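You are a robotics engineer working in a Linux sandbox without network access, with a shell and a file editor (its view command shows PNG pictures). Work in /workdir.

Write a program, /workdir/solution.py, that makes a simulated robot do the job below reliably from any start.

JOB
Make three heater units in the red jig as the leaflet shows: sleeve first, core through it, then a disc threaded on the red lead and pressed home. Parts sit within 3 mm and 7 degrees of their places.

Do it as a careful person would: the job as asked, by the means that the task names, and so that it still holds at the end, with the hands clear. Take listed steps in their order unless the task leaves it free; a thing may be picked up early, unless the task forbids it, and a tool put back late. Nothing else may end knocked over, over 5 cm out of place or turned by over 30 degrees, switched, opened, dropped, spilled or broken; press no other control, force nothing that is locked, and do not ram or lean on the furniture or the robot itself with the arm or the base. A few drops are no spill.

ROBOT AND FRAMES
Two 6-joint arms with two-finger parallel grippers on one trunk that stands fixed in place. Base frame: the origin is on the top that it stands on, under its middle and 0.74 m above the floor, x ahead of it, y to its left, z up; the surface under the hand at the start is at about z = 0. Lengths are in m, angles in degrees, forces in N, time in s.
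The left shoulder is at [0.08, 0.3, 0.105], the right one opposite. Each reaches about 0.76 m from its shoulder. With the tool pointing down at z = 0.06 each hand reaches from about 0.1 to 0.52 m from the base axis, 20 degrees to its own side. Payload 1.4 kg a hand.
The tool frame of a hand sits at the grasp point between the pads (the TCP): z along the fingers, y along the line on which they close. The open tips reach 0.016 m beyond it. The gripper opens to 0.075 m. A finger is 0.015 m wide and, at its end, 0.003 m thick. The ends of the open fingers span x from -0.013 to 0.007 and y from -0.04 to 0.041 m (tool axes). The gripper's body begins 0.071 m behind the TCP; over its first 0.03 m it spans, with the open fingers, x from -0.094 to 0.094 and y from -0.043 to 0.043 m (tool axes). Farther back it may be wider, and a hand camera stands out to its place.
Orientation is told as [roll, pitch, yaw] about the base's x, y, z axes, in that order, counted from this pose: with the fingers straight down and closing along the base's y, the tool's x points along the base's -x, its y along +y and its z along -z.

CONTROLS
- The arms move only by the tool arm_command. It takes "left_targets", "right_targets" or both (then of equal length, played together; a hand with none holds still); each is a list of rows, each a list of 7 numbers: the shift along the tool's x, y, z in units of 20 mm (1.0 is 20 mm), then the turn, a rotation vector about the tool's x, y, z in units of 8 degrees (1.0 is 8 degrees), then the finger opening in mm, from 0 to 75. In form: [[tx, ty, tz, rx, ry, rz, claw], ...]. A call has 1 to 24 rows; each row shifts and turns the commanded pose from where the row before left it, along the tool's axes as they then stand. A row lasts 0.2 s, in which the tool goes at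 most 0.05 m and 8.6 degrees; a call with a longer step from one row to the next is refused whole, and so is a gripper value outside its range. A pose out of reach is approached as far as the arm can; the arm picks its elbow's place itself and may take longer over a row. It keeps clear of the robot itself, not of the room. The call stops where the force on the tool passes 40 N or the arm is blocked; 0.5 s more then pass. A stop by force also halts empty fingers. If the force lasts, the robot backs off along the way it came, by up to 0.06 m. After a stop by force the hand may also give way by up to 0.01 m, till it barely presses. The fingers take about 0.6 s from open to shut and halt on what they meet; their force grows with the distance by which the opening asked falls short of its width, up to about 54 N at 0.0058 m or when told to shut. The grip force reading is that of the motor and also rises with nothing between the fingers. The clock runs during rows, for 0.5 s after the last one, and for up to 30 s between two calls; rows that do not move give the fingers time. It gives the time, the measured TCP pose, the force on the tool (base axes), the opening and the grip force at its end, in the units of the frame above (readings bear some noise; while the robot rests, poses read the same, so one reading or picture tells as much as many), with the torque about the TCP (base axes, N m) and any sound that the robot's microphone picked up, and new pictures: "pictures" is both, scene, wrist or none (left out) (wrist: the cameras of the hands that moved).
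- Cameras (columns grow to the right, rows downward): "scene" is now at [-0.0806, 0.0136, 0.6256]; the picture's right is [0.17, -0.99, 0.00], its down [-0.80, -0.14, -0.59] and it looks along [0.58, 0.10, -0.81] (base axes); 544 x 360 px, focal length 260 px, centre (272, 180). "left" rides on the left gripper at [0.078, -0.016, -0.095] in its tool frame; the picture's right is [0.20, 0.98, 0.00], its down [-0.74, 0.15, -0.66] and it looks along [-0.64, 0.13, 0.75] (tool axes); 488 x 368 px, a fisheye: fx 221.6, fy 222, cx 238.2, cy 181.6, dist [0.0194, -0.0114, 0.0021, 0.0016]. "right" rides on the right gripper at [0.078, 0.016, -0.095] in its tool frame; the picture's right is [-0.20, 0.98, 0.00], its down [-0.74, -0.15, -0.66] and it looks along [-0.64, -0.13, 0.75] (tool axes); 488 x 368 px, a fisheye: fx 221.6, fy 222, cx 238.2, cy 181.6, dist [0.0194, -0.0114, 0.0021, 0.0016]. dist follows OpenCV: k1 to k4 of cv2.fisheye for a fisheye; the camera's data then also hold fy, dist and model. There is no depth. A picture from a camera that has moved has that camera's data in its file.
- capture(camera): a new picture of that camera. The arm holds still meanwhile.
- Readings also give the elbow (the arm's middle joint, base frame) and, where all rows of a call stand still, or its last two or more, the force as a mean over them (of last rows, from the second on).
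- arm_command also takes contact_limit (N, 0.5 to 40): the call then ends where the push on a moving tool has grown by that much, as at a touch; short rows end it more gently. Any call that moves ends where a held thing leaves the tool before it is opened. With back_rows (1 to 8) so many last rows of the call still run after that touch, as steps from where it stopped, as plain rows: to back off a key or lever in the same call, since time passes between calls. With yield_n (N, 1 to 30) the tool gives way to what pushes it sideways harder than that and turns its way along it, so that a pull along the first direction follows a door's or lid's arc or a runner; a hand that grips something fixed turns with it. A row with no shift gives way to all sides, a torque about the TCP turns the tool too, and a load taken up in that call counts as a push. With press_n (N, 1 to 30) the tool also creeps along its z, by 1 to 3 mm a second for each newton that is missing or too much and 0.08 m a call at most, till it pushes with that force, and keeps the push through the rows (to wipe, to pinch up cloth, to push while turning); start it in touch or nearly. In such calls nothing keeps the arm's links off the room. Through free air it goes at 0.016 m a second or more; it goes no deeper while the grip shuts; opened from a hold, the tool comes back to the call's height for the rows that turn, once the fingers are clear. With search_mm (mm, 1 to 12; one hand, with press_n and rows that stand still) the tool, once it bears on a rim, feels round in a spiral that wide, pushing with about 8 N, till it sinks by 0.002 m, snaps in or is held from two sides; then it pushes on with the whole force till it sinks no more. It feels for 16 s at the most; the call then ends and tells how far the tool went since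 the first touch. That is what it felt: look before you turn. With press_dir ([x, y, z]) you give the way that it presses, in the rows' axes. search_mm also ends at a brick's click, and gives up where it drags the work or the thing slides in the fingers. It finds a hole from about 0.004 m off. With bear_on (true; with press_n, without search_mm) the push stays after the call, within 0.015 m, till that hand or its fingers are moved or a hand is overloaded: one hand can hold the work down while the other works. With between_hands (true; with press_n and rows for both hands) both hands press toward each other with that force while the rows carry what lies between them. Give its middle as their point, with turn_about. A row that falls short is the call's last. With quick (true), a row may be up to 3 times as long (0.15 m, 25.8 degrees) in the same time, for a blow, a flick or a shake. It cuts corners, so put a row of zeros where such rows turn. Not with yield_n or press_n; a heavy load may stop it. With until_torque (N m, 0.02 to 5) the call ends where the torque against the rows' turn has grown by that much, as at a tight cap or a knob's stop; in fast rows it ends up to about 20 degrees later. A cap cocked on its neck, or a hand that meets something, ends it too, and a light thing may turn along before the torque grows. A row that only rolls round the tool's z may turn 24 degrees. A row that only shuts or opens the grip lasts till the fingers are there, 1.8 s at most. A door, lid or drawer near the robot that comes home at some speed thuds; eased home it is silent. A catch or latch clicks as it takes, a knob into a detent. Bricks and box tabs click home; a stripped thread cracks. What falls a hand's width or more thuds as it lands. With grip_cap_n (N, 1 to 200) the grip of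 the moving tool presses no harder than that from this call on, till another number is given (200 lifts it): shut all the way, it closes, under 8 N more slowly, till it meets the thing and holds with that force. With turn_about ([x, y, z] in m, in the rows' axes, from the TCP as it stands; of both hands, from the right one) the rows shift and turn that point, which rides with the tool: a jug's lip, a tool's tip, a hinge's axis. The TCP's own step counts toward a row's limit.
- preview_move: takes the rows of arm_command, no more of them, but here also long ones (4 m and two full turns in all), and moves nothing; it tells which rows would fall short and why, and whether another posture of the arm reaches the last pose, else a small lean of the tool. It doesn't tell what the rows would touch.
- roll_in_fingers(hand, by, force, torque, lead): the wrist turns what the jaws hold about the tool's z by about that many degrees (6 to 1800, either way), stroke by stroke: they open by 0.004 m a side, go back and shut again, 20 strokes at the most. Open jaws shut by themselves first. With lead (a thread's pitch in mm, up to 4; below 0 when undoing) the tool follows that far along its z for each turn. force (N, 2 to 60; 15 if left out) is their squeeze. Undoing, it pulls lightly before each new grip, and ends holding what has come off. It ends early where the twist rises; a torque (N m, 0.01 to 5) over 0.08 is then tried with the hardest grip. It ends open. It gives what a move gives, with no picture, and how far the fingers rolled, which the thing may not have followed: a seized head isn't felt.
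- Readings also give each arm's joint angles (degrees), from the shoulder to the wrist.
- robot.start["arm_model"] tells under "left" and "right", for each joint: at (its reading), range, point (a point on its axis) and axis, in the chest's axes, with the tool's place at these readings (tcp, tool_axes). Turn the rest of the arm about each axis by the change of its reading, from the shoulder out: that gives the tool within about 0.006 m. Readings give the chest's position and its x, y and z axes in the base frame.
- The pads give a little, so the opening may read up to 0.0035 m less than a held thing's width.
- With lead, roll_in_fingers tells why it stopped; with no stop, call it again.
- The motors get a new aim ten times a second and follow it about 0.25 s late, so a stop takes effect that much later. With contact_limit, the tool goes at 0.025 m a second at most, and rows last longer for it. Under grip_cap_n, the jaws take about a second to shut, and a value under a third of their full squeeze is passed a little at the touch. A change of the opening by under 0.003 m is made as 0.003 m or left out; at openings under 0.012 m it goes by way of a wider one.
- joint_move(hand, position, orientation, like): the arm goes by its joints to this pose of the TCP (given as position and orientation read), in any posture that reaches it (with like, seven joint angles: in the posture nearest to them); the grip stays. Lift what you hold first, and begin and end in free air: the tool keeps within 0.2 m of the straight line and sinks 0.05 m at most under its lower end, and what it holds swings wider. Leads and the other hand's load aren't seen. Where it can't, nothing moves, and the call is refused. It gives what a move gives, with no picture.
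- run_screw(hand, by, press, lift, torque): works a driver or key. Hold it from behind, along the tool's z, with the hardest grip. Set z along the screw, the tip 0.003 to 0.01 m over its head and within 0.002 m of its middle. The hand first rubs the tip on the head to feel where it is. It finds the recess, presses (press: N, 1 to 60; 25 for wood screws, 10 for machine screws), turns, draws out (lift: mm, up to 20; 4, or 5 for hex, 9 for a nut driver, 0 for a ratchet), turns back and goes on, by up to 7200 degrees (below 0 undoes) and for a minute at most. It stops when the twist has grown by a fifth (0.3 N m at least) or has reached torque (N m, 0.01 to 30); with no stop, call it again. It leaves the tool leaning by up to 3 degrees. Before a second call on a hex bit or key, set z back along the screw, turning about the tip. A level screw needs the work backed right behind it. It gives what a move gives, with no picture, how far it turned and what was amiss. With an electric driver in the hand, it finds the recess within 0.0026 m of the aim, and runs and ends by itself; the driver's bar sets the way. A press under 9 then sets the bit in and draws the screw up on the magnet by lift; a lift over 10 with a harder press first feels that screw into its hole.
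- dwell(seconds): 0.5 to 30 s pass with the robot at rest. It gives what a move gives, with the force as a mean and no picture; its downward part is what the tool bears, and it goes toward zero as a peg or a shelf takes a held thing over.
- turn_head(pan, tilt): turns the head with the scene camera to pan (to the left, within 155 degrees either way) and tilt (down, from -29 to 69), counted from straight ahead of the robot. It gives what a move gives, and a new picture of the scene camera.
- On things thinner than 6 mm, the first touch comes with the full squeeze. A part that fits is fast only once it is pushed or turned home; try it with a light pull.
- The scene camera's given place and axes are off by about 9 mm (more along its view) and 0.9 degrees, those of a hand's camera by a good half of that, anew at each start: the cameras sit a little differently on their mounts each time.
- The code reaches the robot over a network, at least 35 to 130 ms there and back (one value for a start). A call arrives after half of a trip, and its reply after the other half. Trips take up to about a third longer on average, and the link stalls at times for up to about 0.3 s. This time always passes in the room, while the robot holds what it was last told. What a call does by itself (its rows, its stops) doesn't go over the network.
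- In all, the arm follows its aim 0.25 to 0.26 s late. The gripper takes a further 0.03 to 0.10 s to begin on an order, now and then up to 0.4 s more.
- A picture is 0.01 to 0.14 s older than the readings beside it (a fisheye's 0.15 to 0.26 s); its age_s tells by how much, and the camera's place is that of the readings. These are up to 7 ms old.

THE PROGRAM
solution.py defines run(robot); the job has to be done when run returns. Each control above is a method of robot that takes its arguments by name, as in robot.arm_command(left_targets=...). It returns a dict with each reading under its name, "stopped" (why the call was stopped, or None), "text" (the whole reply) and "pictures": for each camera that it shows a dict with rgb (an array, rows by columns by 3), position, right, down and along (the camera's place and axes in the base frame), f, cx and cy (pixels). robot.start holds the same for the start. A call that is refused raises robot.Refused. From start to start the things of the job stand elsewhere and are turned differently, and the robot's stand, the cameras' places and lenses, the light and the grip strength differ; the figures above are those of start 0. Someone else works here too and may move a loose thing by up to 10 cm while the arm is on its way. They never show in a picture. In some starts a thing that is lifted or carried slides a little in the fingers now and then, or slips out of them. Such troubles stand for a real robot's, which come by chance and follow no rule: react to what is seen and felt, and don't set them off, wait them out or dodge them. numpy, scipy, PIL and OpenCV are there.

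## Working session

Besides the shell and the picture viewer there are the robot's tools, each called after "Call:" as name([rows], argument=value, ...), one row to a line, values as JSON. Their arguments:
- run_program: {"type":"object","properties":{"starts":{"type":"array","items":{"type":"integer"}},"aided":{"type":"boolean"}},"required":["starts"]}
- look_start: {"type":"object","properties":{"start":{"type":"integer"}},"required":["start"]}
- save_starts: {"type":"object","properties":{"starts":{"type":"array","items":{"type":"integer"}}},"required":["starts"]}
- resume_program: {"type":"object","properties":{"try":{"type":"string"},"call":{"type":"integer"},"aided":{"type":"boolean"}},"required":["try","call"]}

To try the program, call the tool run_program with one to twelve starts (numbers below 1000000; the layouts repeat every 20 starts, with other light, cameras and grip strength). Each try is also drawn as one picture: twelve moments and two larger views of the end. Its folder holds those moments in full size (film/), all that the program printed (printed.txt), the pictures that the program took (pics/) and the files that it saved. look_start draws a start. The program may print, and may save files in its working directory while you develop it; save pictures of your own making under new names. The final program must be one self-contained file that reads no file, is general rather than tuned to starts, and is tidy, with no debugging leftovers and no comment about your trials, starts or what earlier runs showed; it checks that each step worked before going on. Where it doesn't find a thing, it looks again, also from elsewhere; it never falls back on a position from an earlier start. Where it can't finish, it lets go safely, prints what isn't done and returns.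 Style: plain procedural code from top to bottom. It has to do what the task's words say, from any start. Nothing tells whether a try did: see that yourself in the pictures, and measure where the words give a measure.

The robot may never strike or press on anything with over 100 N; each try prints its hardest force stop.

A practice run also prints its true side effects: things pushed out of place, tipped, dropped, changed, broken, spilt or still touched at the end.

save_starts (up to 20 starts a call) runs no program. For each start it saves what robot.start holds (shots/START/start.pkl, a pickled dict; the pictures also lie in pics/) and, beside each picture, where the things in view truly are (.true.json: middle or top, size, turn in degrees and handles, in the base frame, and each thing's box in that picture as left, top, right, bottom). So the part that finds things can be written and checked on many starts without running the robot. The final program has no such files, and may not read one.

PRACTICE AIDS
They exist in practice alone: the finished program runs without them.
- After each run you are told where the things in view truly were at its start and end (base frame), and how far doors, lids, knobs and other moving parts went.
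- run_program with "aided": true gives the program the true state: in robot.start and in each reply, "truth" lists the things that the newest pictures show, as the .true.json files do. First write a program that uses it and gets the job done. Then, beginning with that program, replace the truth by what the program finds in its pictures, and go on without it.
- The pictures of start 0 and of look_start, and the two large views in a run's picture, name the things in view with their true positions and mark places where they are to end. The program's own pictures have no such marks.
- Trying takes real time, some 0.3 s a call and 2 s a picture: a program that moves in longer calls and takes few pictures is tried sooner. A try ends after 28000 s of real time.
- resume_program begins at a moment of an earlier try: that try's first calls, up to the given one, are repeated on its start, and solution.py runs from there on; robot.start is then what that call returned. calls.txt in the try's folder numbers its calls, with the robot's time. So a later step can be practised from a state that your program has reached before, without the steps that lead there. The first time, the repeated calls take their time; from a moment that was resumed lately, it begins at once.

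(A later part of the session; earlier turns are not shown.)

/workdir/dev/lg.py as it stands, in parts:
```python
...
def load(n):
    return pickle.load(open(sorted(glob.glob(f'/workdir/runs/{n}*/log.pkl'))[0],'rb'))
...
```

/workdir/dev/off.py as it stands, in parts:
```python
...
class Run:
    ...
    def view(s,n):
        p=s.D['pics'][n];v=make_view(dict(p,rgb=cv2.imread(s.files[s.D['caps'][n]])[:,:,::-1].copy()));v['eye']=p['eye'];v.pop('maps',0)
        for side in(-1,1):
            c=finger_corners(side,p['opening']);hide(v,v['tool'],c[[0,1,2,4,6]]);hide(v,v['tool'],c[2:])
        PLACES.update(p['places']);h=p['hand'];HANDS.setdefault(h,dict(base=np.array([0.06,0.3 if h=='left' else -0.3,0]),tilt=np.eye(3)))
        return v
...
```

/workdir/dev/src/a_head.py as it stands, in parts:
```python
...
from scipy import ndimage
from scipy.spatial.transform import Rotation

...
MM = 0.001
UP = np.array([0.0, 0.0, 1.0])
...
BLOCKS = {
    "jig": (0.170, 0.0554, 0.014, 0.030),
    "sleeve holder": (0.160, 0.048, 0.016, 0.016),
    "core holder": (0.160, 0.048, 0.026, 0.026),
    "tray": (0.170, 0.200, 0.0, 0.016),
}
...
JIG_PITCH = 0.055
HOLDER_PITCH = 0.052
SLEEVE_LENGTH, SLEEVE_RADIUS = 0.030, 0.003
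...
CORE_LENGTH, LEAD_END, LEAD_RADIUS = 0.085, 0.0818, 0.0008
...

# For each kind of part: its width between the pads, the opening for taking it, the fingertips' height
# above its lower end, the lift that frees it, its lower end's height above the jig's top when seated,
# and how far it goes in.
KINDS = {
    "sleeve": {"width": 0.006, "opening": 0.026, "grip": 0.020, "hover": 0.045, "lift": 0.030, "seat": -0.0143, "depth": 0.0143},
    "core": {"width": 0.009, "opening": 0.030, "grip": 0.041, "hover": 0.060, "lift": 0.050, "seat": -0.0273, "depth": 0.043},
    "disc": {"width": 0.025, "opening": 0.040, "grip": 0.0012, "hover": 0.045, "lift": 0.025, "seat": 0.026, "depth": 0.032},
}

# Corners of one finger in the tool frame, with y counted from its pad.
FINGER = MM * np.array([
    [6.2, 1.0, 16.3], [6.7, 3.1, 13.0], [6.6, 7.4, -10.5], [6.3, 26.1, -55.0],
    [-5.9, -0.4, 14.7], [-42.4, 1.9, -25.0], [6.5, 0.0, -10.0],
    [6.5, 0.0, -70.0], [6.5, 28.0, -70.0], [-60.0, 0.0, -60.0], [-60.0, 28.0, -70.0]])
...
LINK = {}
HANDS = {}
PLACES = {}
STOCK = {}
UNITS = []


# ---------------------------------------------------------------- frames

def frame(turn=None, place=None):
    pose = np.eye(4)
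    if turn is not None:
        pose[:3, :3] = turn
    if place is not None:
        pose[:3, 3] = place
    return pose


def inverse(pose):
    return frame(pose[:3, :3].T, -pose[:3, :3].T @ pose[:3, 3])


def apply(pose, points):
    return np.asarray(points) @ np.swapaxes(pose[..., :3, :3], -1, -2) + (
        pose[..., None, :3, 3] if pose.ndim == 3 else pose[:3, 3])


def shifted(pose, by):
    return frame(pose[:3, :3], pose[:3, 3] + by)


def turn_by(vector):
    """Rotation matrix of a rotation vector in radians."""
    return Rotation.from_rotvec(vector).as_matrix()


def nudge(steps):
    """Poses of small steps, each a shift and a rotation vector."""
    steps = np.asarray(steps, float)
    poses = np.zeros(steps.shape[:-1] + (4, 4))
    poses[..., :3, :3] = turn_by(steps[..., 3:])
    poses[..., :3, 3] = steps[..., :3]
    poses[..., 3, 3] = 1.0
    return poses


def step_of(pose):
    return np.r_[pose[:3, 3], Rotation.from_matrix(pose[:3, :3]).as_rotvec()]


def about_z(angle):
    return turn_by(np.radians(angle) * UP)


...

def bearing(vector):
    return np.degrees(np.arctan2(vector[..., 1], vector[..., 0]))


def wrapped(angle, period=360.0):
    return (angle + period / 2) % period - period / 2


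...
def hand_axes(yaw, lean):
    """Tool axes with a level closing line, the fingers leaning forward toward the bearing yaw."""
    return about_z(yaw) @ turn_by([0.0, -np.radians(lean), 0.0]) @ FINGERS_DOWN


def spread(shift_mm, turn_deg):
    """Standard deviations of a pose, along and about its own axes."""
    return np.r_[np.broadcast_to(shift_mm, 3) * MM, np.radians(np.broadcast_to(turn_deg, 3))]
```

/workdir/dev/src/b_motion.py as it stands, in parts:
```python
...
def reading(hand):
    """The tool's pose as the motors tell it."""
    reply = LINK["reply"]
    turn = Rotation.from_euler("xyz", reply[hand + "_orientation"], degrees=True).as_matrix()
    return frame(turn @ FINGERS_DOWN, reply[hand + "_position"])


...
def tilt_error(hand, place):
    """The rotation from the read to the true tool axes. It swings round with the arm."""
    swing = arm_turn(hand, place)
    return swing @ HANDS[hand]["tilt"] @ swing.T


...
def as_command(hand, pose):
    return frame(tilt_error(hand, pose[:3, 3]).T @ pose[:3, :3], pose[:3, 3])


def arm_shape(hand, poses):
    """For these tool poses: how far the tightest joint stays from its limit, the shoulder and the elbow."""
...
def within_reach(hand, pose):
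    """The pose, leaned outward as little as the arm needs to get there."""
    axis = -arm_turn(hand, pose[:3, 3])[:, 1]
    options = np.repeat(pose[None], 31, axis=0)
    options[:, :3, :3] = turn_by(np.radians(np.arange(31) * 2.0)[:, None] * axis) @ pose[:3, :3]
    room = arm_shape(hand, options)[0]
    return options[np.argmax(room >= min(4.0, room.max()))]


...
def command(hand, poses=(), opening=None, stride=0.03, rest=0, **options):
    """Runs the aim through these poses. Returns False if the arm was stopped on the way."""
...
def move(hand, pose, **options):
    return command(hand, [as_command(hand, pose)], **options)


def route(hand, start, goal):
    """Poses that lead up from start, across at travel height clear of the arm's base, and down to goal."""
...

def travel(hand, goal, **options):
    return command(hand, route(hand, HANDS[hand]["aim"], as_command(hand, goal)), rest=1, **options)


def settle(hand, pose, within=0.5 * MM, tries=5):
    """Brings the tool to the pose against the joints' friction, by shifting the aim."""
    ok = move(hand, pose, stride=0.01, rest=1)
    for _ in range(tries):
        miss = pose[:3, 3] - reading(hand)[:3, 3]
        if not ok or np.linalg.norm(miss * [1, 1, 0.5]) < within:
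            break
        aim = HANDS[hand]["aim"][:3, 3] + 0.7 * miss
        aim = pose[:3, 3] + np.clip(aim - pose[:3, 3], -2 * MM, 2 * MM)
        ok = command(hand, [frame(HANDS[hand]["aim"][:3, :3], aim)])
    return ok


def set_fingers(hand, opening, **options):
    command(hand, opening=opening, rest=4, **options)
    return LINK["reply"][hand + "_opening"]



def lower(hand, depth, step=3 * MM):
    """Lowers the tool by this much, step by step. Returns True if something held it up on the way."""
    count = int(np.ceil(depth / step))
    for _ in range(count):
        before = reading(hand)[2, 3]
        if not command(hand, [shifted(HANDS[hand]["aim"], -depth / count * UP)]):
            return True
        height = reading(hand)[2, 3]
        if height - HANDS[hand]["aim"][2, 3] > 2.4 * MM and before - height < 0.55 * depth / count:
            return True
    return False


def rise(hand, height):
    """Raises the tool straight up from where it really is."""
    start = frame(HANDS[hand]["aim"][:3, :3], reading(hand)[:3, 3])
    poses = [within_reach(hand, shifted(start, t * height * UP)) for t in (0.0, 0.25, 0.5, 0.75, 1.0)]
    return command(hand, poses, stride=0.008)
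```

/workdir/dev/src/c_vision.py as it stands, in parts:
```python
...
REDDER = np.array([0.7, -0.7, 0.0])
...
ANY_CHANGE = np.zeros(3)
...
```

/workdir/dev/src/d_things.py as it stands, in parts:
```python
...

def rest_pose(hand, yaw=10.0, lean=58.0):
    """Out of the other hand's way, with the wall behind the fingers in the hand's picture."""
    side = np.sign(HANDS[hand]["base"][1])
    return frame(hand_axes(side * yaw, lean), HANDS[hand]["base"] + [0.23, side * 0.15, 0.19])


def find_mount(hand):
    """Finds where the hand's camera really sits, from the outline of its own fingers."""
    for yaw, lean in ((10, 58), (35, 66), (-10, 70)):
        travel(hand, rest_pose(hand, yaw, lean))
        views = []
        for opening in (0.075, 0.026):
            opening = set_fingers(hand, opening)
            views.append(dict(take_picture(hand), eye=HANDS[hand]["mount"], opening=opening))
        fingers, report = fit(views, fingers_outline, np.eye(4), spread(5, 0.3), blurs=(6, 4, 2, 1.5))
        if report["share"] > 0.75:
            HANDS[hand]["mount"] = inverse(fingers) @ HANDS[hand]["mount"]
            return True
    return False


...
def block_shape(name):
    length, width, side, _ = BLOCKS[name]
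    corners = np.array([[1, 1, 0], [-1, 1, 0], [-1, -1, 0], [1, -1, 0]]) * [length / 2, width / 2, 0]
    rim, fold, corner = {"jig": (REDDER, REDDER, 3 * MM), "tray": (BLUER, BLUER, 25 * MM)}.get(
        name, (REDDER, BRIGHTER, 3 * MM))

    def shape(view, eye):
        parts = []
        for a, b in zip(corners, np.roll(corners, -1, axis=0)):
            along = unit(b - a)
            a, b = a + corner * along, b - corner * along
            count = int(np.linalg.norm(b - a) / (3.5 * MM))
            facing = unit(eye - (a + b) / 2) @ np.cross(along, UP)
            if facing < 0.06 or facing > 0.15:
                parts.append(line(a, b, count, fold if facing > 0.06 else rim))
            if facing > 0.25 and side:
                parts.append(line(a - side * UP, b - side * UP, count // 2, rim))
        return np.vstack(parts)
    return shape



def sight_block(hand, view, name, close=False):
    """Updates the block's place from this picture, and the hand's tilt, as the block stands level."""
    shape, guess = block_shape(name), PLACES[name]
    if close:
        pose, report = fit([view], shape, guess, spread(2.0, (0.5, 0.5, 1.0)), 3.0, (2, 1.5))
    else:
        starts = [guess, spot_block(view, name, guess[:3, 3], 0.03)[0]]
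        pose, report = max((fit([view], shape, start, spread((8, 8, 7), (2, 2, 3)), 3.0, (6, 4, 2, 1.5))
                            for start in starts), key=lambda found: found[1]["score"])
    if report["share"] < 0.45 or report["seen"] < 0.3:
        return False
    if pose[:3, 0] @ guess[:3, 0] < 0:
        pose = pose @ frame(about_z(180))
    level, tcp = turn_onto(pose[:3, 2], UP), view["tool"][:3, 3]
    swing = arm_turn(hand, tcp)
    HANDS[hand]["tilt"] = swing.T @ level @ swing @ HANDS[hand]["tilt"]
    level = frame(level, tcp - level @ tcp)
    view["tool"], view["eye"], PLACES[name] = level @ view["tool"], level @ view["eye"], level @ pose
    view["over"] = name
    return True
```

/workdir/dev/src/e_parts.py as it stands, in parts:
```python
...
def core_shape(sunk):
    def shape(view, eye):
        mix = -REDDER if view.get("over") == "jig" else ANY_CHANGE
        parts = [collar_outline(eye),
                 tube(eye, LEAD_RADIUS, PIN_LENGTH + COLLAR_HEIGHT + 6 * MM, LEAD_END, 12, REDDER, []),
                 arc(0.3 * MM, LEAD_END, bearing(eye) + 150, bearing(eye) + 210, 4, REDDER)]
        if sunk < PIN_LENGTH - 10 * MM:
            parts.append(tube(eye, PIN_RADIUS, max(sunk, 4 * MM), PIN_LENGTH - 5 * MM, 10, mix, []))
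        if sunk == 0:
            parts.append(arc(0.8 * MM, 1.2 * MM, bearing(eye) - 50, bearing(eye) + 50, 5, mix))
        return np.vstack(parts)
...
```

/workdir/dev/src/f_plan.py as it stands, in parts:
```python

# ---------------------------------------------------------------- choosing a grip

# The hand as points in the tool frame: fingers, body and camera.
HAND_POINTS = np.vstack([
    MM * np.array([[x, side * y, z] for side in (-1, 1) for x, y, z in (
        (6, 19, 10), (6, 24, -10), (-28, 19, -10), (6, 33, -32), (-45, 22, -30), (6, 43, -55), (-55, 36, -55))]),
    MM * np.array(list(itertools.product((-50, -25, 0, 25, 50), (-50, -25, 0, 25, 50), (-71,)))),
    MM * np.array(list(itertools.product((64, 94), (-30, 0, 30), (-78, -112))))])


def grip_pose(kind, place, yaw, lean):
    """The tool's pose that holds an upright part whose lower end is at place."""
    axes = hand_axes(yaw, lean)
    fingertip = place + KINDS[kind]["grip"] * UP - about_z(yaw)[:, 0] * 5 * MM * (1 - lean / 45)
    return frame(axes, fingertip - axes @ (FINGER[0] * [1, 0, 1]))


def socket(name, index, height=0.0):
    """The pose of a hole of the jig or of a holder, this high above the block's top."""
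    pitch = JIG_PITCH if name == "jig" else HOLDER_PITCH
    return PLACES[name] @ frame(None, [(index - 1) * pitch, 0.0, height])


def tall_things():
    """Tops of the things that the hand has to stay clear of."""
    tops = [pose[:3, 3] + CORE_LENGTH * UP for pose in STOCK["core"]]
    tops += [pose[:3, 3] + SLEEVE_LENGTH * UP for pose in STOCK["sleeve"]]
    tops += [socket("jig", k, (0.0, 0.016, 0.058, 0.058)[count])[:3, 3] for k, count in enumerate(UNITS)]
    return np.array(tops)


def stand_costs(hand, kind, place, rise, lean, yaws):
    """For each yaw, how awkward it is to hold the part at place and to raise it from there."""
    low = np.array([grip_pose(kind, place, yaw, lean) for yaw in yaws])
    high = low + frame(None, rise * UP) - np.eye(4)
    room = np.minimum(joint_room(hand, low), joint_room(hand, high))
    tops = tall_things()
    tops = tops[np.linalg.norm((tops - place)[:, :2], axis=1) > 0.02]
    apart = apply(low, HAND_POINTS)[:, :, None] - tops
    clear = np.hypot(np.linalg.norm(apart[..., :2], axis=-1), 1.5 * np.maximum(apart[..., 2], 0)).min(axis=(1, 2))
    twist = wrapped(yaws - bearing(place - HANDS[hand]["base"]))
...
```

```bash
cd /workdir/dev; cp -r src src_013; python3 - <<'E'
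def sub(f,a,b,n=1):
    s=open('src/'+f).read();assert s.count(a)>=1,(f,a);open('src/'+f,'w').write(s.replace(a,b) if n==0 else s.replace(a,b,n))
def cut(f,a,b,new):
    s=open('src/'+f).read();i=s.index(a);j=s.index(b,i) if b else len(s);open('src/'+f,'w').write(s[:i]+new+s[j:])
sub('a_head.py','"jig": (0.170, 0.0554, 0.014, 0.030)','"jig": (0.170, 0.0554, 0.014, 0.032)')
cut('a_head.py','# For each kind of part','# Corners of one finger','''# For each kind of part: its width between the pads, the opening for taking it, the fingertips' height
# above its lower end, the height to come from, the lift that frees it, its lower end's height above
# the jig's top when seated, and how far it goes in.
KINDS = {
    "sleeve": {"width": 0.006, "opening": 0.026, "grip": 0.021, "hover": 0.045, "lift": 0.030,
               "seat": -0.016, "depth": 0.016},
    "core": {"width": 0.009, "opening": 0.030, "grip": 0.041, "hover": 0.060, "lift": 0.050,
             "seat": -0.028, "depth": 0.042},
    "disc": {"width": 0.025, "opening": 0.040, "grip": 0.0012, "hover": 0.045, "lift": 0.025,
             "seat": 0.0253, "depth": 0.0317},
}

''')
sub('a_head.py','UNITS = []\n','UNITS = []\nTROUBLES = []\n')
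cut('a_head.py','def frame(','def inverse','''def frame(turn=None, place=None):
    """A pose, or a stack of poses, from its rotation and its place."""
    turn = np.eye(3) if turn is None else turn
    pose = np.tile(np.eye(4), turn.shape[:-2] + (1, 1))
    pose[..., :3, :3] = turn
    pose[..., :3, 3] = 0.0 if place is None else place
    return pose


''')
sub('a_head.py','if pose.ndim == 3 else','if pose.ndim > 2 else')
sub('a_head.py','return frame(pose[:3, :3], pose[:3, 3] + by)','return frame(pose[..., :3, :3], pose[..., :3, 3] + by)')
cut('a_head.py','    steps = np.asarray(steps, float)','\n\ndef step_of','    return frame(turn_by(steps[..., 3:]), steps[..., :3])\n')
sub('a_head.py','return turn_by(np.radians(angle) * UP)','return turn_by(np.radians(angle)[..., None] * UP)')
sub('a_head.py','def bearing(','''def apart(a, b):
    """The level distance between the places of two poses."""
    return np.linalg.norm((a - b)[..., :2, 3], axis=-1)


def bearing(''')
sub('b_motion.py','return swing @ HANDS[hand]["tilt"] @ swing.T','return swing @ HANDS[hand]["tilt"] @ np.swapaxes(swing, -1, -2)')
sub('b_motion.py','''    return frame(tilt_error(hand, pose[:3, 3]).T @ pose[:3, :3], pose[:3, 3])''','''    place = pose[..., :3, 3]
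    return frame(np.swapaxes(tilt_error(hand, place), -1, -2) @ pose[..., :3, :3], place)''')
cut('b_motion.py','    options = np.repeat(pose[None], 31','    room = arm_shape','''    options = frame(turn_by(np.radians(np.arange(0, 61, 2))[:, None] * axis) @ pose[:3, :3], pose[:3, 3])
''')
cut('b_motion.py','def travel(','def settle(','''def travel(hand, goal, **options):
    """Brings the tool to a far pose. Returns False if it didn't get there."""
    goal = within_reach(hand, as_command(hand, goal))
    for _ in range(2):
        if command(hand, route(hand, HANDS[hand]["aim"], goal), rest=1, **options):
            return True
        if LINK["reply"]["stopped"]:
            break
    return False


''')
cut('b_motion.py','def settle(','def set_fingers','''def settle(hand, pose, within=0.5 * MM):
    """Brings the tool to the pose against the joints' friction, by shifting the aim."""
    ok = move(hand, pose, stride=0.01, rest=1)
    most = np.clip(1.3 * np.abs(pose - reading(hand))[:3, 3], 2 * MM, 8 * MM)
    for _ in range(5):
        miss = pose[:3, 3] - reading(hand)[:3, 3]
        if not ok or np.linalg.norm(miss * [1, 1, 0.5]) < within:
            break
        aim = HANDS[hand]["aim"][:3, 3] + 0.7 * miss
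        aim = pose[:3, 3] + np.clip(aim - pose[:3, 3], -most, most)
        ok = command(hand, [frame(HANDS[hand]["aim"][:3, :3], aim)])
    return ok


''')
cut('b_motion.py','\ndef lower(','def rise','''def lower(hand, depth, step=3 * MM, lag=2.4 * MM):
    """Lowers the tool step by step. Returns True if something held it up, so that it lags this much."""
    count = int(np.ceil(depth / step))
    for _ in range(count):
        before = reading(hand)[2, 3]
        if not command(hand, [shifted(HANDS[hand]["aim"], -depth / count * UP)]):
            return True
        height = reading(hand)[2, 3]
        if height - HANDS[hand]["aim"][2, 3] > lag and before - height < 0.55 * depth / count:
            return True
    return False


''')
# blocks
sub('d_things.py','''    shape, guess = block_shape(name), PLACES[name]
''','''    shape, guess, faint = block_shape(name), PLACES[name], 3.0 if name == "jig" else 1.5
''')
sub('d_things.py','spread(2.0, (0.5, 0.5, 1.0)), 3.0,','spread(2.0, (0.5, 0.5, 1.0)), faint,')
sub('d_things.py','spread((8, 8, 7), (2, 2, 3)), 3.0,','spread((8, 8, 7), (2, 2, 3)), faint,')
sub('d_things.py','    return shape\n\n\n\ndef sight','    return shape\n\n\ndef sight')
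cut('d_things.py','def rest_pose','def find_mount','')
cut('d_things.py','    for yaw, lean in ((10, 58)','        views = []','''    side = np.sign(HANDS[hand]["base"][1])
    for yaw, lean in ((10, 58), (35, 66), (-10, 70)):
        travel(hand, frame(hand_axes(side * yaw, lean), HANDS[hand]["base"] + [0.23, side * 0.15, 0.19]))
''')
sub('d_things.py','from the outline of its own fingers."""','from the outline of its fingers against the wall."""')
sub('e_parts.py','''        mix = -REDDER if view.get("over") == "jig" else ANY_CHANGE
        parts''','''        mix = ANY_CHANGE
        parts''')
open('src/f_plan.py','w').write('''
# ---------------------------------------------------------------- choosing a grip

# The hand in the tool frame: as points of fingers, body and camera, and as balls (place and radius).
HAND_POINTS = MM * np.vstack([
    [[x, side * y, z] for side in (-1, 1) for x, y, z in (
        (6, 19, 10), (6, 24, -10), (-28, 19, -10), (6, 33, -32), (-45, 22, -30), (6, 43, -55), (-55, 36, -55))],
    list(itertools.product((-50, -25, 0, 25, 50), (-50, -25, 0, 25, 50), (-71,))),
    list(itertools.product((64, 94), (-30, 0, 30), (-78, -112)))])
HAND_BALLS = MM * np.array([[20, 0, -125, 36], [-19, 0, -54, 49], [-44.5, 0, -166, 60]])


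def grip_pose(kind, place, yaw, lean):
    """The tool's pose that holds an upright part whose lower end is at place."""
    axes = hand_axes(yaw, lean)
    fingertip = place + KINDS[kind]["grip"] * UP - about_z(yaw)[..., 0] * 5 * MM * (1 - lean / 45)
    return frame(axes, fingertip - axes @ (FINGER[0] * [1, 0, 1]))


def socket(name, index, height=0.0):
    """The pose of a hole of the jig or of a holder, this high above the block's top."""
    pitch = JIG_PITCH if name == "jig" else HOLDER_PITCH
    return PLACES[name] @ frame(None, [(index - 1) * pitch, 0.0, height])


def gap_to_robot(hand, poses):
    """How far the hand stays from its own arm, from the other one and from the scene camera's pole."""
    balls = np.vstack([HAND_BALLS, np.r_[HANDS[hand]["mount"][:3, 3], 0.023]])
    centres = apply(poses, balls[:, :3])
    _, shoulder, elbow = arm_shape(hand, poses)
    other = HANDS[hand]["base"] * [1, -1, 1]
    gaps = []
    for foot, head, radius in ((shoulder * [1, 1, 0], shoulder, 0.04), (shoulder, elbow, 0.03),
                               (other, other + 0.4 * UP, 0.05), (0 * UP, 0.6 * UP, 0.035)):
        offsets, length = centres - foot[..., None, :], (head - foot)[..., None, :]
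        share = np.clip((offsets * length).sum(-1) / (length ** 2).sum(-1), 0, 1)
        gaps.append((np.linalg.norm(offsets - share[..., None] * length, axis=-1) - balls[:, 3]).min(-1) - radius)
    return np.min(gaps, axis=0)


def gap_to_parts(poses, place):
    """How far the hand stays from the tops of the standing parts, other than the one at place."""
    tops = [apply(pose, CORE_LENGTH * UP) for pose in STOCK["core"]]
    tops += [apply(pose, SLEEVE_LENGTH * UP) for pose in STOCK["sleeve"]]
    tops += [socket("jig", k, (0.0, 0.014, 0.057, 0.057)[count])[:3, 3] for k, count in enumerate(UNITS)]
    tops = np.array([top for top in tops if np.linalg.norm((top - place)[:2]) > 0.02])
    offsets = apply(poses, HAND_POINTS)[:, :, None] - tops
    return np.hypot(np.linalg.norm(offsets[..., :2], axis=-1), 1.5 * np.maximum(offsets[..., 2], 0)).min(axis=(1, 2))


def stand_costs(hand, poses, place, lift):
    """How awkward each of these poses is for holding a part at place and for raising it from there."""
    aims = as_command(hand, poses)
    every = np.array([poses, aims, shifted(aims, lift * UP)])
    room = arm_shape(hand, every[1:])[0].min(axis=0)
    robot_gap, part_gap = gap_to_robot(hand, every).min(axis=0), gap_to_parts(poses, place)
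    twist = wrapped(bearing(poses[:, :3, 1]) - 90 - bearing(place - HANDS[hand]["base"]))
    costs = (np.maximum(0, 14 - room) ** 2 / 20 + (twist / 60) ** 2
             + (np.maximum(0, 0.030 - robot_gap) / (6 * MM)) ** 2 + np.maximum(0, 0.032 - part_gap) / (1.5 * MM)
             + 100.0 * ((room < 2) | (robot_gap < 3 * MM) | (part_gap < 0.016)))
    for other, pose in TROUBLES:
        alike = (poses[:, :3, :3] * pose[:3, :3]).sum(axis=(1, 2)) > 1 + 2 * np.cos(np.radians(22))
        costs += 5.0 * (other == hand) * alike * (apart(poses, pose) < 0.025)
    return costs


def best_stand(hand, kind, pose, lean, block, lift):
    """The best yaw for holding a part that stands at pose on this block, and its cost."""
    turns = np.arange(-180.0, 180.0, 10.0)
    yaws = bearing(pose[:3, 0]) + turns
    costs = stand_costs(hand, grip_pose(kind, pose[:3, 3], yaws, lean), pose[:3, 3], lift)
    if block in PLACES:
        costs += 2.0 * np.cos(np.radians(yaws - bearing(PLACES[block][:3, 0]))) ** 2
    if kind == "core":
        costs += np.minimum((wrapped(turns, 90) / 15) ** 2, 3 if block == "jig" else np.inf)
    return yaws[np.argmin(costs)], costs.min()


def plan_grip(kind, holes):
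    """Shares the parts in stock out among the holes. Returns the grip for the most awkward pair, or None."""
    facts, best = KINDS[kind], {}
    for hand, lean in itertools.product(HANDS, range(0, 46, 5)):
        picks = [best_stand(hand, kind, source, lean, kind + " holder", facts["lift"]) for source in STOCK[kind]]
        sets = [best_stand(hand, kind, socket("jig", hole, facts["seat"]), lean, "jig", facts["depth"] + 0.02)
                for hole in holes]
        for i, j in itertools.product(range(len(picks)), range(len(sets))):
            cost = picks[i][1] + sets[j][1] + ((lean - 18) / 12) ** 2 + 0.5 * (not HANDS[hand]["busy"])
            if (i, j) not in best or cost < best[i, j]["cost"]:
                best[i, j] = {"cost": cost, "hand": hand, "lean": lean, "pick": picks[i][0], "set": sets[j][0],
                              "hole": holes[j], "source": STOCK[kind][i]}
    costs = np.reshape([grip["cost"] for grip in best.values()], (-1, len(holes)))
    grips = [best[pair] for pair in zip(*linear_sum_assignment(costs)) if best[pair]["cost"] < 100]
    return max(grips, key=lambda grip: grip["cost"], default=None)
''')
sub('a_head.py','from scipy.spatial','from scipy.optimize import linear_sum_assignment\nfrom scipy.spatial')
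E
cat > t_plan.py <<'E'
exec(open('off.py').read())
lay=pickle.load(open('layouts.pkl','rb'))
for h,s in(('left',1),('right',-1)):HANDS[h]=dict(base=np.array([0.06,0.3*s,0]),busy=False,tilt=np.eye(3),mount=frame(None,[0.078,-0.016*s,-0.095]))
for i in range(20):
    for n,m in(('jig','jig'),('core holder',)*2,('sleeve holder',)*2,('tray','shallow disc tray')):
        PLACES[n]=frame(about_z(lay[i][m][2]),[*lay[i][m][:2],BLOCKS[n][3]])
    if i==15:PLACES['jig'][:2,3]=0.177,0.226
    if i==5:PLACES['jig'][:2,3]=0.163,0.238
    for kind in('sleeve','core'):STOCK[kind]=[socket(kind+' holder',k,0.004-BLOCKS[kind+' holder'][3])@frame(about_z((-7,2,11)[k])) for k in range(3)]
    STOCK['disc']=[PLACES['tray']@frame(None,[*p,-0.012]) for p in [(-.029,-.044),(.030,-.006),(-.016,.048)]]
    UNITS[:]=[0,0,0];out='%2d'%i;t=time.time()
    for n,kind in enumerate(KINDS):
        out+=' |'
        for k in range(3):
            g=plan_grip(kind,[k for k in range(3) if UNITS[k]==n])
            if not g: out+=' none'.ljust(21);continue
            for h in HANDS:HANDS[h]['busy']=h==g['hand']
            gap=min(gap_to_robot(g['hand'],grip_pose(kind,p,y,g['lean'])) for p,y in((g['source'][:3,3],g['pick']),(socket('jig',g['hole'],KINDS[kind]['seat'])[:3,3],g['set'])))
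            out+=' %d%s%2d %4.0f %4.0f c%-2.0f%s'%(g['hole'],g['hand'][0],g['lean'],wrapped(g['pick']),wrapped(g['set']),g['cost'],'g%-2.0f'%(gap*1e3) if gap<0.03 else '   ')
            UNITS[g['hole']]+=1;STOCK[kind]=[p for p in STOCK[kind] if p is not g['source']]
    print(out,'%.1f'%(time.time()-t))
E
python3 t_plan.py
```

```text
 0 | 1r20  -10   18 c2     0r20  -22   18 c1     2r20  -21    8 c1     | 1r30  -21   -2 c3     0r25  -30   -2 c2     2r20  -12    8 c1     | 2l25  -14   -2 c2     1l20  -14   -2 c1     0l20   -4  -12 c0     1.5
 1 | 1l20  -25  -12 c1     2r15    4   18 c1     0r25   16   28 c2     | 0r35   12    8 c4     1r25    3    8 c2     2r20   21    8 c1     | 2l20   10   -2 c1     1l20   10   -2 c0     0l20  -10  -12 c0     1.5
 2 | 2r20  -18   12 c1     1r20  -19   12 c1     0r20  -20   22 c1     | 1r30    0    2 c3     0r25    9    2 c2     2r20   -9   12 c1     | 1l20  -14    2 c1     2r25   66   12 c1     0l15   -4  -18 c1     1.4
 3 | 2l25 -143  -22 c2 g30 0l15 -144   18 c2 g30 1l20  -25  -12 c2     | 1l30  -23   -2 c3     0l20  -14  -82 c5 g27 2l25  -32   -2 c2     | 0l15  -25    8 c2 g29 2l20   15   -2 c1     1l20   45   -2 c1     1.5
 4 | 2r20   48   22 c1     0r25   37   32 c1     1r20   49   22 c1     | 0r35   -6   12 c4     1r25  -15   12 c2     2r20    3   12 c1     | 2l20   26    2 c1     1l20    6    2 c1     0l15   46   -8 c0 g30 1.5
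 5 | 0r45  139  108 c12g22 1r30  140   88 c4 g29 2l20  -39  -12 c2 g30 | 0r45   -8  108 c18g22 1r35    1   88 c5     2l25  -17   -2 c2     | 0l 0   69   28 c12g17 1l 5   99   -2 c4 g25 2l20   89   -2 c1     1.4
 6 | 0r20   17   18 c1     1r20    6   18 c1     2r15   -5    8 c0     | 2r30  -18   -2 c3     1r25  -27   -2 c2     0r25   -9   -2 c2     | 2r30   66    8 c1     1l20  -14   -2 c1     0l20  -24  -12 c0     1.5
 7 | 2r20   -7   22 c1     0l20  -35   -8 c1     1l20  -36   -8 c1     | 0r35  -10   12 c4     1r20   -1   12 c1     2r20  -19   12 c2     | 2l20   12    2 c1     1l20   -8    2 c0     0l20    2   -8 c0     1.5
 8 | 0l20 -133   28 c2     1l20 -132    8 c2     2l20  -21  -12 c2     | 0l10  -18   18 c4 g26 1l20   10    8 c2     2l25    1   -2 c1     | 0l10   52   38 c2     2l20   32   -2 c0     1l15   42   -2 c0 g30 1.5
 9 | 2l20  -38  -12 c1     1l20  -39  -12 c1     0l20  -37   -2 c0     | 2r30    7    8 c3     1l30   -2   -2 c2     0l20  -11  -12 c1     | 2l15   69   -2 c1     0l20   29   -2 c0     1l20   19   -2 c0     1.6
10 | 1r20   11   22 c1     0r25    0   32 c1     2r20   12   22 c1     | 0r35   -7   12 c4     1r25  -16   12 c2     2r20    2   12 c1     | 2l20   22    2 c1     0l20   62   -8 c1     1l20   22    2 c1     1.4
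11 | 2l20 -124  -12 c1     0l20 -116    8 c1     1l20 -125  -12 c1     | 1l30    2   -2 c3     0l20   -7  -82 c4     2r20   11   88 c3     | 2l20   14   -2 c1     1l20   34   -2 c0     0l15   14   -2 c0     1.5
12 | 0r15   16   18 c1     1r15   15   18 c1     2r20   27    8 c0     | 1r30  -10   -2 c3     0r25   -1   -2 c2     2r20  -19    8 c1     | 2r30   48    8 c1     1l20  -12   -2 c1     0l20  -12  -12 c0     1.8
13 | 0r20   34   22 c1     1r20   33   12 c1     2r20   12   12 c0 g29 | 0r30    5    2 c3     1r20   14   12 c1     2r20   -4   12 c1     | 2l20   -3  -48 c2     1l20  -13    2 c1     0l20   -3   -8 c0     1.5
14 | 1l20  -37  -12 c1     2l20  -36  -12 c1     0l20  -25   -2 c0     | 0l30  -29   -2 c2     2l25  -20   -2 c1     1l25  -38   -2 c1     | 2l20   27   -2 c0     1l20   27   -2 c0     0l20   17   -2 c0     1.5
15 | 0l 5  -72   28 c5 g23 2l20 -163  -12 c3     1l15  -41    8 c1 g30 | 0r40   -2   78 c10g23 1l15    7    8 c3     2l25  -11   -2 c2     | 0l 5   56   28 c5 g26 1l10   76   -2 c1 g29 2l20   56   -2 c1     1.6
16 | 1l20  -24   -8 c1     2l20  -23  -18 c1     0l20  -22   -8 c1     | 0r30   25   12 c4     1r20   34   12 c1     2r20   16   12 c1     | 2l20  -11    2 c1     1l20   -1    2 c1     0l20   -1   -8 c0     1.8
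17 | 0r25   15   22 c1     1r20   16   22 c1     2r20   17   22 c0     | 0r30    6   12 c3     2r25   -3    2 c1     1r25   15    2 c2     | 2l20  -12    2 c1     1l20   -2    2 c1     0l20    8   -8 c0     1.6
18 | 2l20  -37  -12 c1     1l20  -36  -12 c0     0l20  -35   -2 c0     | 1l40  -24   -2 c4     2r30  -15    8 c4     0l35  -33   -2 c3     | 2l20   37   -2 c0     1l20   47   -2 c0     0l20   27   -2 c0     1.6
19 | 2r20   -8   18 c1     0l20  -26  -12 c1     1l20  -37  -12 c1     | 1l30   -8   -2 c3     2r20    1    8 c2     0l15  -17  -12 c1     | 2l20    0   -2 c1     1l20   20   -2 c1     0l20  -10  -12 c0     1.7
```

```bash
cd /workdir/dev; wc -l src/*.py; cat build.sh; cat src/a_head.py src/b_motion.py
```

```text
  137 src/a_head.py
  163 src/b_motion.py
  185 src/c_vision.py
  130 src/d_things.py
   88 src/e_parts.py
   93 src/f_plan.py
   70 src/g_survey.py
  110 src/h_pick.py
   87 src/i_set.py
   48 src/k_run.py
 1111 total
#!/bin/bash
# build.sh [extra files...]
cd /workdir/dev
python3 - "$@" <<'P'
import sys,glob,re
t=''
for f in sorted(glob.glob('src/*.py'))+sys.argv[1:]:
    t+=open(f).read().strip('\n')+'\n\n\n'
t=t.rstrip('\n')+'\n'
compile(t,'solution.py','exec');open('/workdir/solution.py','w').write(t);print(len(t.splitlines()),'lines')
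P
"""Makes three heater units in the red jig: sleeves, then cores, then discs pressed home.

The scene camera only tells roughly where things are. Each pick and each fit is steered by the
hand's own camera, which matches the known outlines of the jig, holders, tray and parts to the
edges in its picture. Lengths are in metres and angles in degrees, unless noted.
"""
import itertools

import cv2
import numpy as np
from scipy import ndimage
from scipy.optimize import linear_sum_assignment
from scipy.spatial.transform import Rotation

# ---------------------------------------------------------------- sizes

MM = 0.001
UP = np.array([0.0, 0.0, 1.0])
FINGERS_DOWN = np.diag([-1.0, 1.0, -1.0])

# Length, width, height of the side face, and height of the top above the table.
BLOCKS = {
    "jig": (0.170, 0.0554, 0.014, 0.032),
    "sleeve holder": (0.160, 0.048, 0.016, 0.016),
    "core holder": (0.160, 0.048, 0.026, 0.026),
    "tray": (0.170, 0.200, 0.0, 0.016),
}
FLOOR = 0.004
JIG_PITCH = 0.055
HOLDER_PITCH = 0.052
SLEEVE_LENGTH, SLEEVE_RADIUS = 0.030, 0.003
PIN_LENGTH, PIN_RADIUS = 0.043, 0.00165
COLLAR_HEIGHT, COLLAR_WIDTH = 0.010, 0.0086
CORE_LENGTH, LEAD_END, LEAD_RADIUS = 0.085, 0.0818, 0.0008
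DISC_HEIGHT, DISC_RADIUS = 0.0073, 0.01225

# For each kind of part: its width between the pads, the opening for taking it, the fingertips' height
# above its lower end, the height to come from, the lift that frees it, its lower end's height above
# the jig's top when seated, and how far it goes in.
KINDS = {
    "sleeve": {"width": 0.006, "opening": 0.026, "grip": 0.021, "hover": 0.045, "lift": 0.030,
               "seat": -0.016, "depth": 0.016},
    "core": {"width": 0.009, "opening": 0.030, "grip": 0.041, "hover": 0.060, "lift": 0.050,
             "seat": -0.028, "depth": 0.042},
    "disc": {"width": 0.025, "opening": 0.040, "grip": 0.0012, "hover": 0.045, "lift": 0.025,
             "seat": 0.0253, "depth": 0.0317},
}

# Corners of one finger in the tool frame, with y counted from its pad.
FINGER = MM * np.array([
    [6.2, 1.0, 16.3], [6.7, 3.1, 13.0], [6.6, 7.4, -10.5], [6.3, 26.1, -55.0],
    [-5.9, -0.4, 14.7], [-42.4, 1.9, -25.0], [6.5, 0.0, -10.0],
    [6.5, 0.0, -70.0], [6.5, 28.0, -70.0], [-60.0, 0.0, -60.0], [-60.0, 28.0, -70.0]])

# What the program knows at each moment; run() fills these.
LINK = {}
HANDS = {}
PLACES = {}
STOCK = {}
UNITS = []
TROUBLES = []


# ---------------------------------------------------------------- frames

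def frame(turn=None, place=None):
    """A pose, or a stack of poses, from its rotation and its place."""
    turn = np.eye(3) if turn is None else turn
    pose = np.tile(np.eye(4), turn.shape[:-2] + (1, 1))
    pose[..., :3, :3] = turn
    pose[..., :3, 3] = 0.0 if place is None else place
    return pose


def inverse(pose):
    return frame(pose[:3, :3].T, -pose[:3, :3].T @ pose[:3, 3])


def apply(pose, points):
    return np.asarray(points) @ np.swapaxes(pose[..., :3, :3], -1, -2) + (
        pose[..., None, :3, 3] if pose.ndim > 2 else pose[:3, 3])


def shifted(pose, by):
    return frame(pose[..., :3, :3], pose[..., :3, 3] + by)


def turn_by(vector):
    """Rotation matrix of a rotation vector in radians."""
    return Rotation.from_rotvec(vector).as_matrix()


def nudge(steps):
    """Poses of small steps, each a shift and a rotation vector."""
    return frame(turn_by(steps[..., 3:]), steps[..., :3])


def step_of(pose):
    return np.r_[pose[:3, 3], Rotation.from_matrix(pose[:3, :3]).as_rotvec()]


def about_z(angle):
    return turn_by(np.radians(angle)[..., None] * UP)


def unit(vectors):
    return vectors / (np.linalg.norm(vectors, axis=-1, keepdims=True) + 1e-12)


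def apart(a, b):
    """The level distance between the places of two poses."""
    return np.linalg.norm((a - b)[..., :2, 3], axis=-1)


def bearing(vector):
    return np.degrees(np.arctan2(vector[..., 1], vector[..., 0]))


def wrapped(angle, period=360.0):
    return (angle + period / 2) % period - period / 2


def turn_onto(a, b):
    """The shortest rotation that takes direction a to direction b."""
    axis = np.cross(a, b)
    return turn_by(unit(axis) * np.arctan2(np.linalg.norm(axis), a @ b))


def hand_axes(yaw, lean):
    """Tool axes with a level closing line, the fingers leaning forward toward the bearing yaw."""
    return about_z(yaw) @ turn_by([0.0, -np.radians(lean), 0.0]) @ FINGERS_DOWN


def spread(shift_mm, turn_deg):
    """Standard deviations of a pose, along and about its own axes."""
    return np.r_[np.broadcast_to(shift_mm, 3) * MM, np.radians(np.broadcast_to(turn_deg, 3))]


# ---------------------------------------------------------------- arm motion

TRAVEL_HEIGHT = 0.17


def reading(hand):
    """The tool's pose as the motors tell it."""
    reply = LINK["reply"]
    turn = Rotation.from_euler("xyz", reply[hand + "_orientation"], degrees=True).as_matrix()
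    return frame(turn @ FINGERS_DOWN, reply[hand + "_position"])


def arm_turn(hand, place):
    return about_z(bearing(place - HANDS[hand]["base"]))


def tilt_error(hand, place):
    """The rotation from the read to the true tool axes. It swings round with the arm."""
    swing = arm_turn(hand, place)
    return swing @ HANDS[hand]["tilt"] @ np.swapaxes(swing, -1, -2)


def tool_pose(hand):
    read = reading(hand)
    return frame(tilt_error(hand, read[:3, 3]) @ read[:3, :3], read[:3, 3])


def as_command(hand, pose):
    place = pose[..., :3, 3]
    return frame(np.swapaxes(tilt_error(hand, place), -1, -2) @ pose[..., :3, :3], place)


def arm_shape(hand, poses):
    """For these tool poses: how far the tightest joint stays from its limit, the shoulder and the elbow."""
    x_axis, y_axis, z_axis, place = (poses[..., :3, k] for k in range(4))
    wrist = place - 0.0445 * x_axis - 0.166 * z_axis - HANDS[hand]["base"]
    out = unit(wrist * [1, 1, 0])
    pitch = np.arctan2((z_axis * out).sum(-1), z_axis[..., 2])
    far = (wrist * out).sum(-1) - 0.0742 * np.sin(pitch) - 0.02
    high = wrist[..., 2] - 0.0742 * np.cos(pitch) - 0.105
    upper, fore = 0.264, 0.2523
    bend = np.arccos(np.clip((far ** 2 + high ** 2 - upper ** 2 - fore ** 2) / (2 * upper * fore), -1, 1))
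    lift = np.arctan2(far, high) - np.arctan2(fore * np.sin(bend), upper + fore * np.cos(bend))
    wrist_pitch = wrapped(np.degrees(pitch - lift - bend) - 13.75)
    level_x = unit(np.cross(np.cross(UP, out), z_axis))
    roll = np.degrees(np.arctan2((y_axis * level_x).sum(-1), (x_axis * level_x).sum(-1)))
    bend = np.degrees(bend)
    room = np.minimum.reduce([0.6 * (bend - 12), 158 - bend, 88 - np.abs(wrist_pitch), 118 - np.abs(roll)])
    shoulder = HANDS[hand]["base"] + 0.02 * out + 0.105 * UP
    return room, shoulder, shoulder + upper * (np.sin(lift)[..., None] * out + np.cos(lift)[..., None] * UP)


def within_reach(hand, pose):
    """The pose, leaned outward as little as the arm needs to get there."""
    axis = -arm_turn(hand, pose[:3, 3])[:, 1]
    options = frame(turn_by(np.radians(np.arange(0, 61, 2))[:, None] * axis) @ pose[:3, :3], pose[:3, 3])
    room = arm_shape(hand, options)[0]
    return options[np.argmax(room >= min(4.0, room.max()))]


def rows_between(start, poses, opening, stride):
    rows = []
    for end in poses:
        step = step_of(inverse(start) @ end)
        count = int(max(np.linalg.norm(step[:3]) / stride, np.linalg.norm(step[3:]) / (4 * stride))) + 1
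        for k in range(count):
            shift = turn_by(step[3:] * k / count).T @ step[:3] / count
            rows.append([*map(float, shift / 0.02), *map(float, np.degrees(step[3:]) / count / 8), opening / MM])
        start = end
    return rows


def command(hand, poses=(), opening=None, stride=0.03, rest=0, **options):
    """Runs the aim through these poses. Returns False if the arm was stopped on the way."""
    state = HANDS[hand]
    if opening is not None:
        state["opening"] = float(opening)
    rows = rows_between(state["aim"], poses, state["opening"], stride)
    rows += [[0.0] * 6 + [state["opening"] / MM]] * rest
    if len(poses):
        state["aim"] = poses[-1]
    for k in range(0, len(rows), 24):
        reply = LINK["robot"].arm_command(**{hand + "_targets": rows[k:k + 24]}, pictures="none", **options)
        LINK["reply"] = reply
        LINK["heard"] += reply["text"].partition("heard:")[2].partition("\n")[0]
        if reply["stopped"] or "commanded pose is now" in reply["text"]:
            state["aim"] = reading(hand)
            return False
    return True


def move(hand, pose, **options):
    return command(hand, [as_command(hand, pose)], **options)


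def route(hand, start, goal):
    """Poses that lead up from start, across at travel height clear of the arm's base, and down to goal."""
    base = HANDS[hand]["base"]
    angles = [Rotation.from_matrix(arm_turn(hand, end[:3, 3]).T @ end[:3, :3] @ FINGERS_DOWN).as_euler("ZYX")
              for end in (start, goal)]
    tops = [np.r_[end[:2, 3], max(end[2, 3], TRAVEL_HEIGHT)] for end in (start, goal)]
    nearest = min(np.linalg.norm((top - base)[:2]) for top in tops)
    poses = [shifted(start, t * (tops[0] - start[:3, 3])) for t in (0.25, 0.5, 0.75)]
    for t in np.linspace(0, 1, 9):
        place = tops[0] + t * (tops[1] - tops[0])
        out = (place - base) * [1, 1, 0]
        least = min(0.22, nearest + 0.3 * t * (1 - t))
        place = place + unit(out) * max(0.0, least - np.linalg.norm(out))
        turn = Rotation.from_euler("ZYX", angles[0] + t * (angles[1] - angles[0])).as_matrix()
        poses.append(frame(arm_turn(hand, place) @ turn @ FINGERS_DOWN, place))
    poses += [shifted(goal, t * (tops[1] - goal[:3, 3])) for t in (0.75, 0.5, 0.25, 0.0)]
    return [within_reach(hand, pose) for pose in poses]


def travel(hand, goal, **options):
    """Brings the tool to a far pose. Returns False if it didn't get there."""
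    goal = within_reach(hand, as_command(hand, goal))
    for _ in range(2):
        if command(hand, route(hand, HANDS[hand]["aim"], goal), rest=1, **options):
            return True
        if LINK["reply"]["stopped"]:
            break
    return False


def settle(hand, pose, within=0.5 * MM):
    """Brings the tool to the pose against the joints' friction, by shifting the aim."""
    ok = move(hand, pose, stride=0.01, rest=1)
    most = np.clip(1.3 * np.abs(pose - reading(hand))[:3, 3], 2 * MM, 8 * MM)
    for _ in range(5):
        miss = pose[:3, 3] - reading(hand)[:3, 3]
        if not ok or np.linalg.norm(miss * [1, 1, 0.5]) < within:
            break
        aim = HANDS[hand]["aim"][:3, 3] + 0.7 * miss
        aim = pose[:3, 3] + np.clip(aim - pose[:3, 3], -most, most)
        ok = command(hand, [frame(HANDS[hand]["aim"][:3, :3], aim)])
    return ok


def set_fingers(hand, opening, **options):
    command(hand, opening=opening, rest=4, **options)
    return LINK["reply"][hand + "_opening"]


def lower(hand, depth, step=3 * MM, lag=2.4 * MM):
    """Lowers the tool step by step. Returns True if something held it up, so that it lags this much."""
    count = int(np.ceil(depth / step))
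    for _ in range(count):
        before = reading(hand)[2, 3]
        if not command(hand, [shifted(HANDS[hand]["aim"], -depth / count * UP)]):
            return True
        height = reading(hand)[2, 3]
        if height - HANDS[hand]["aim"][2, 3] > lag and before - height < 0.55 * depth / count:
            return True
    return False


def rise(hand, height):
    """Raises the tool straight up from where it really is."""
    start = frame(HANDS[hand]["aim"][:3, :3], reading(hand)[:3, 3])
    poses = [within_reach(hand, shifted(start, t * height * UP)) for t in (0.0, 0.25, 0.5, 0.75, 1.0)]
    return command(hand, poses, stride=0.008)
```

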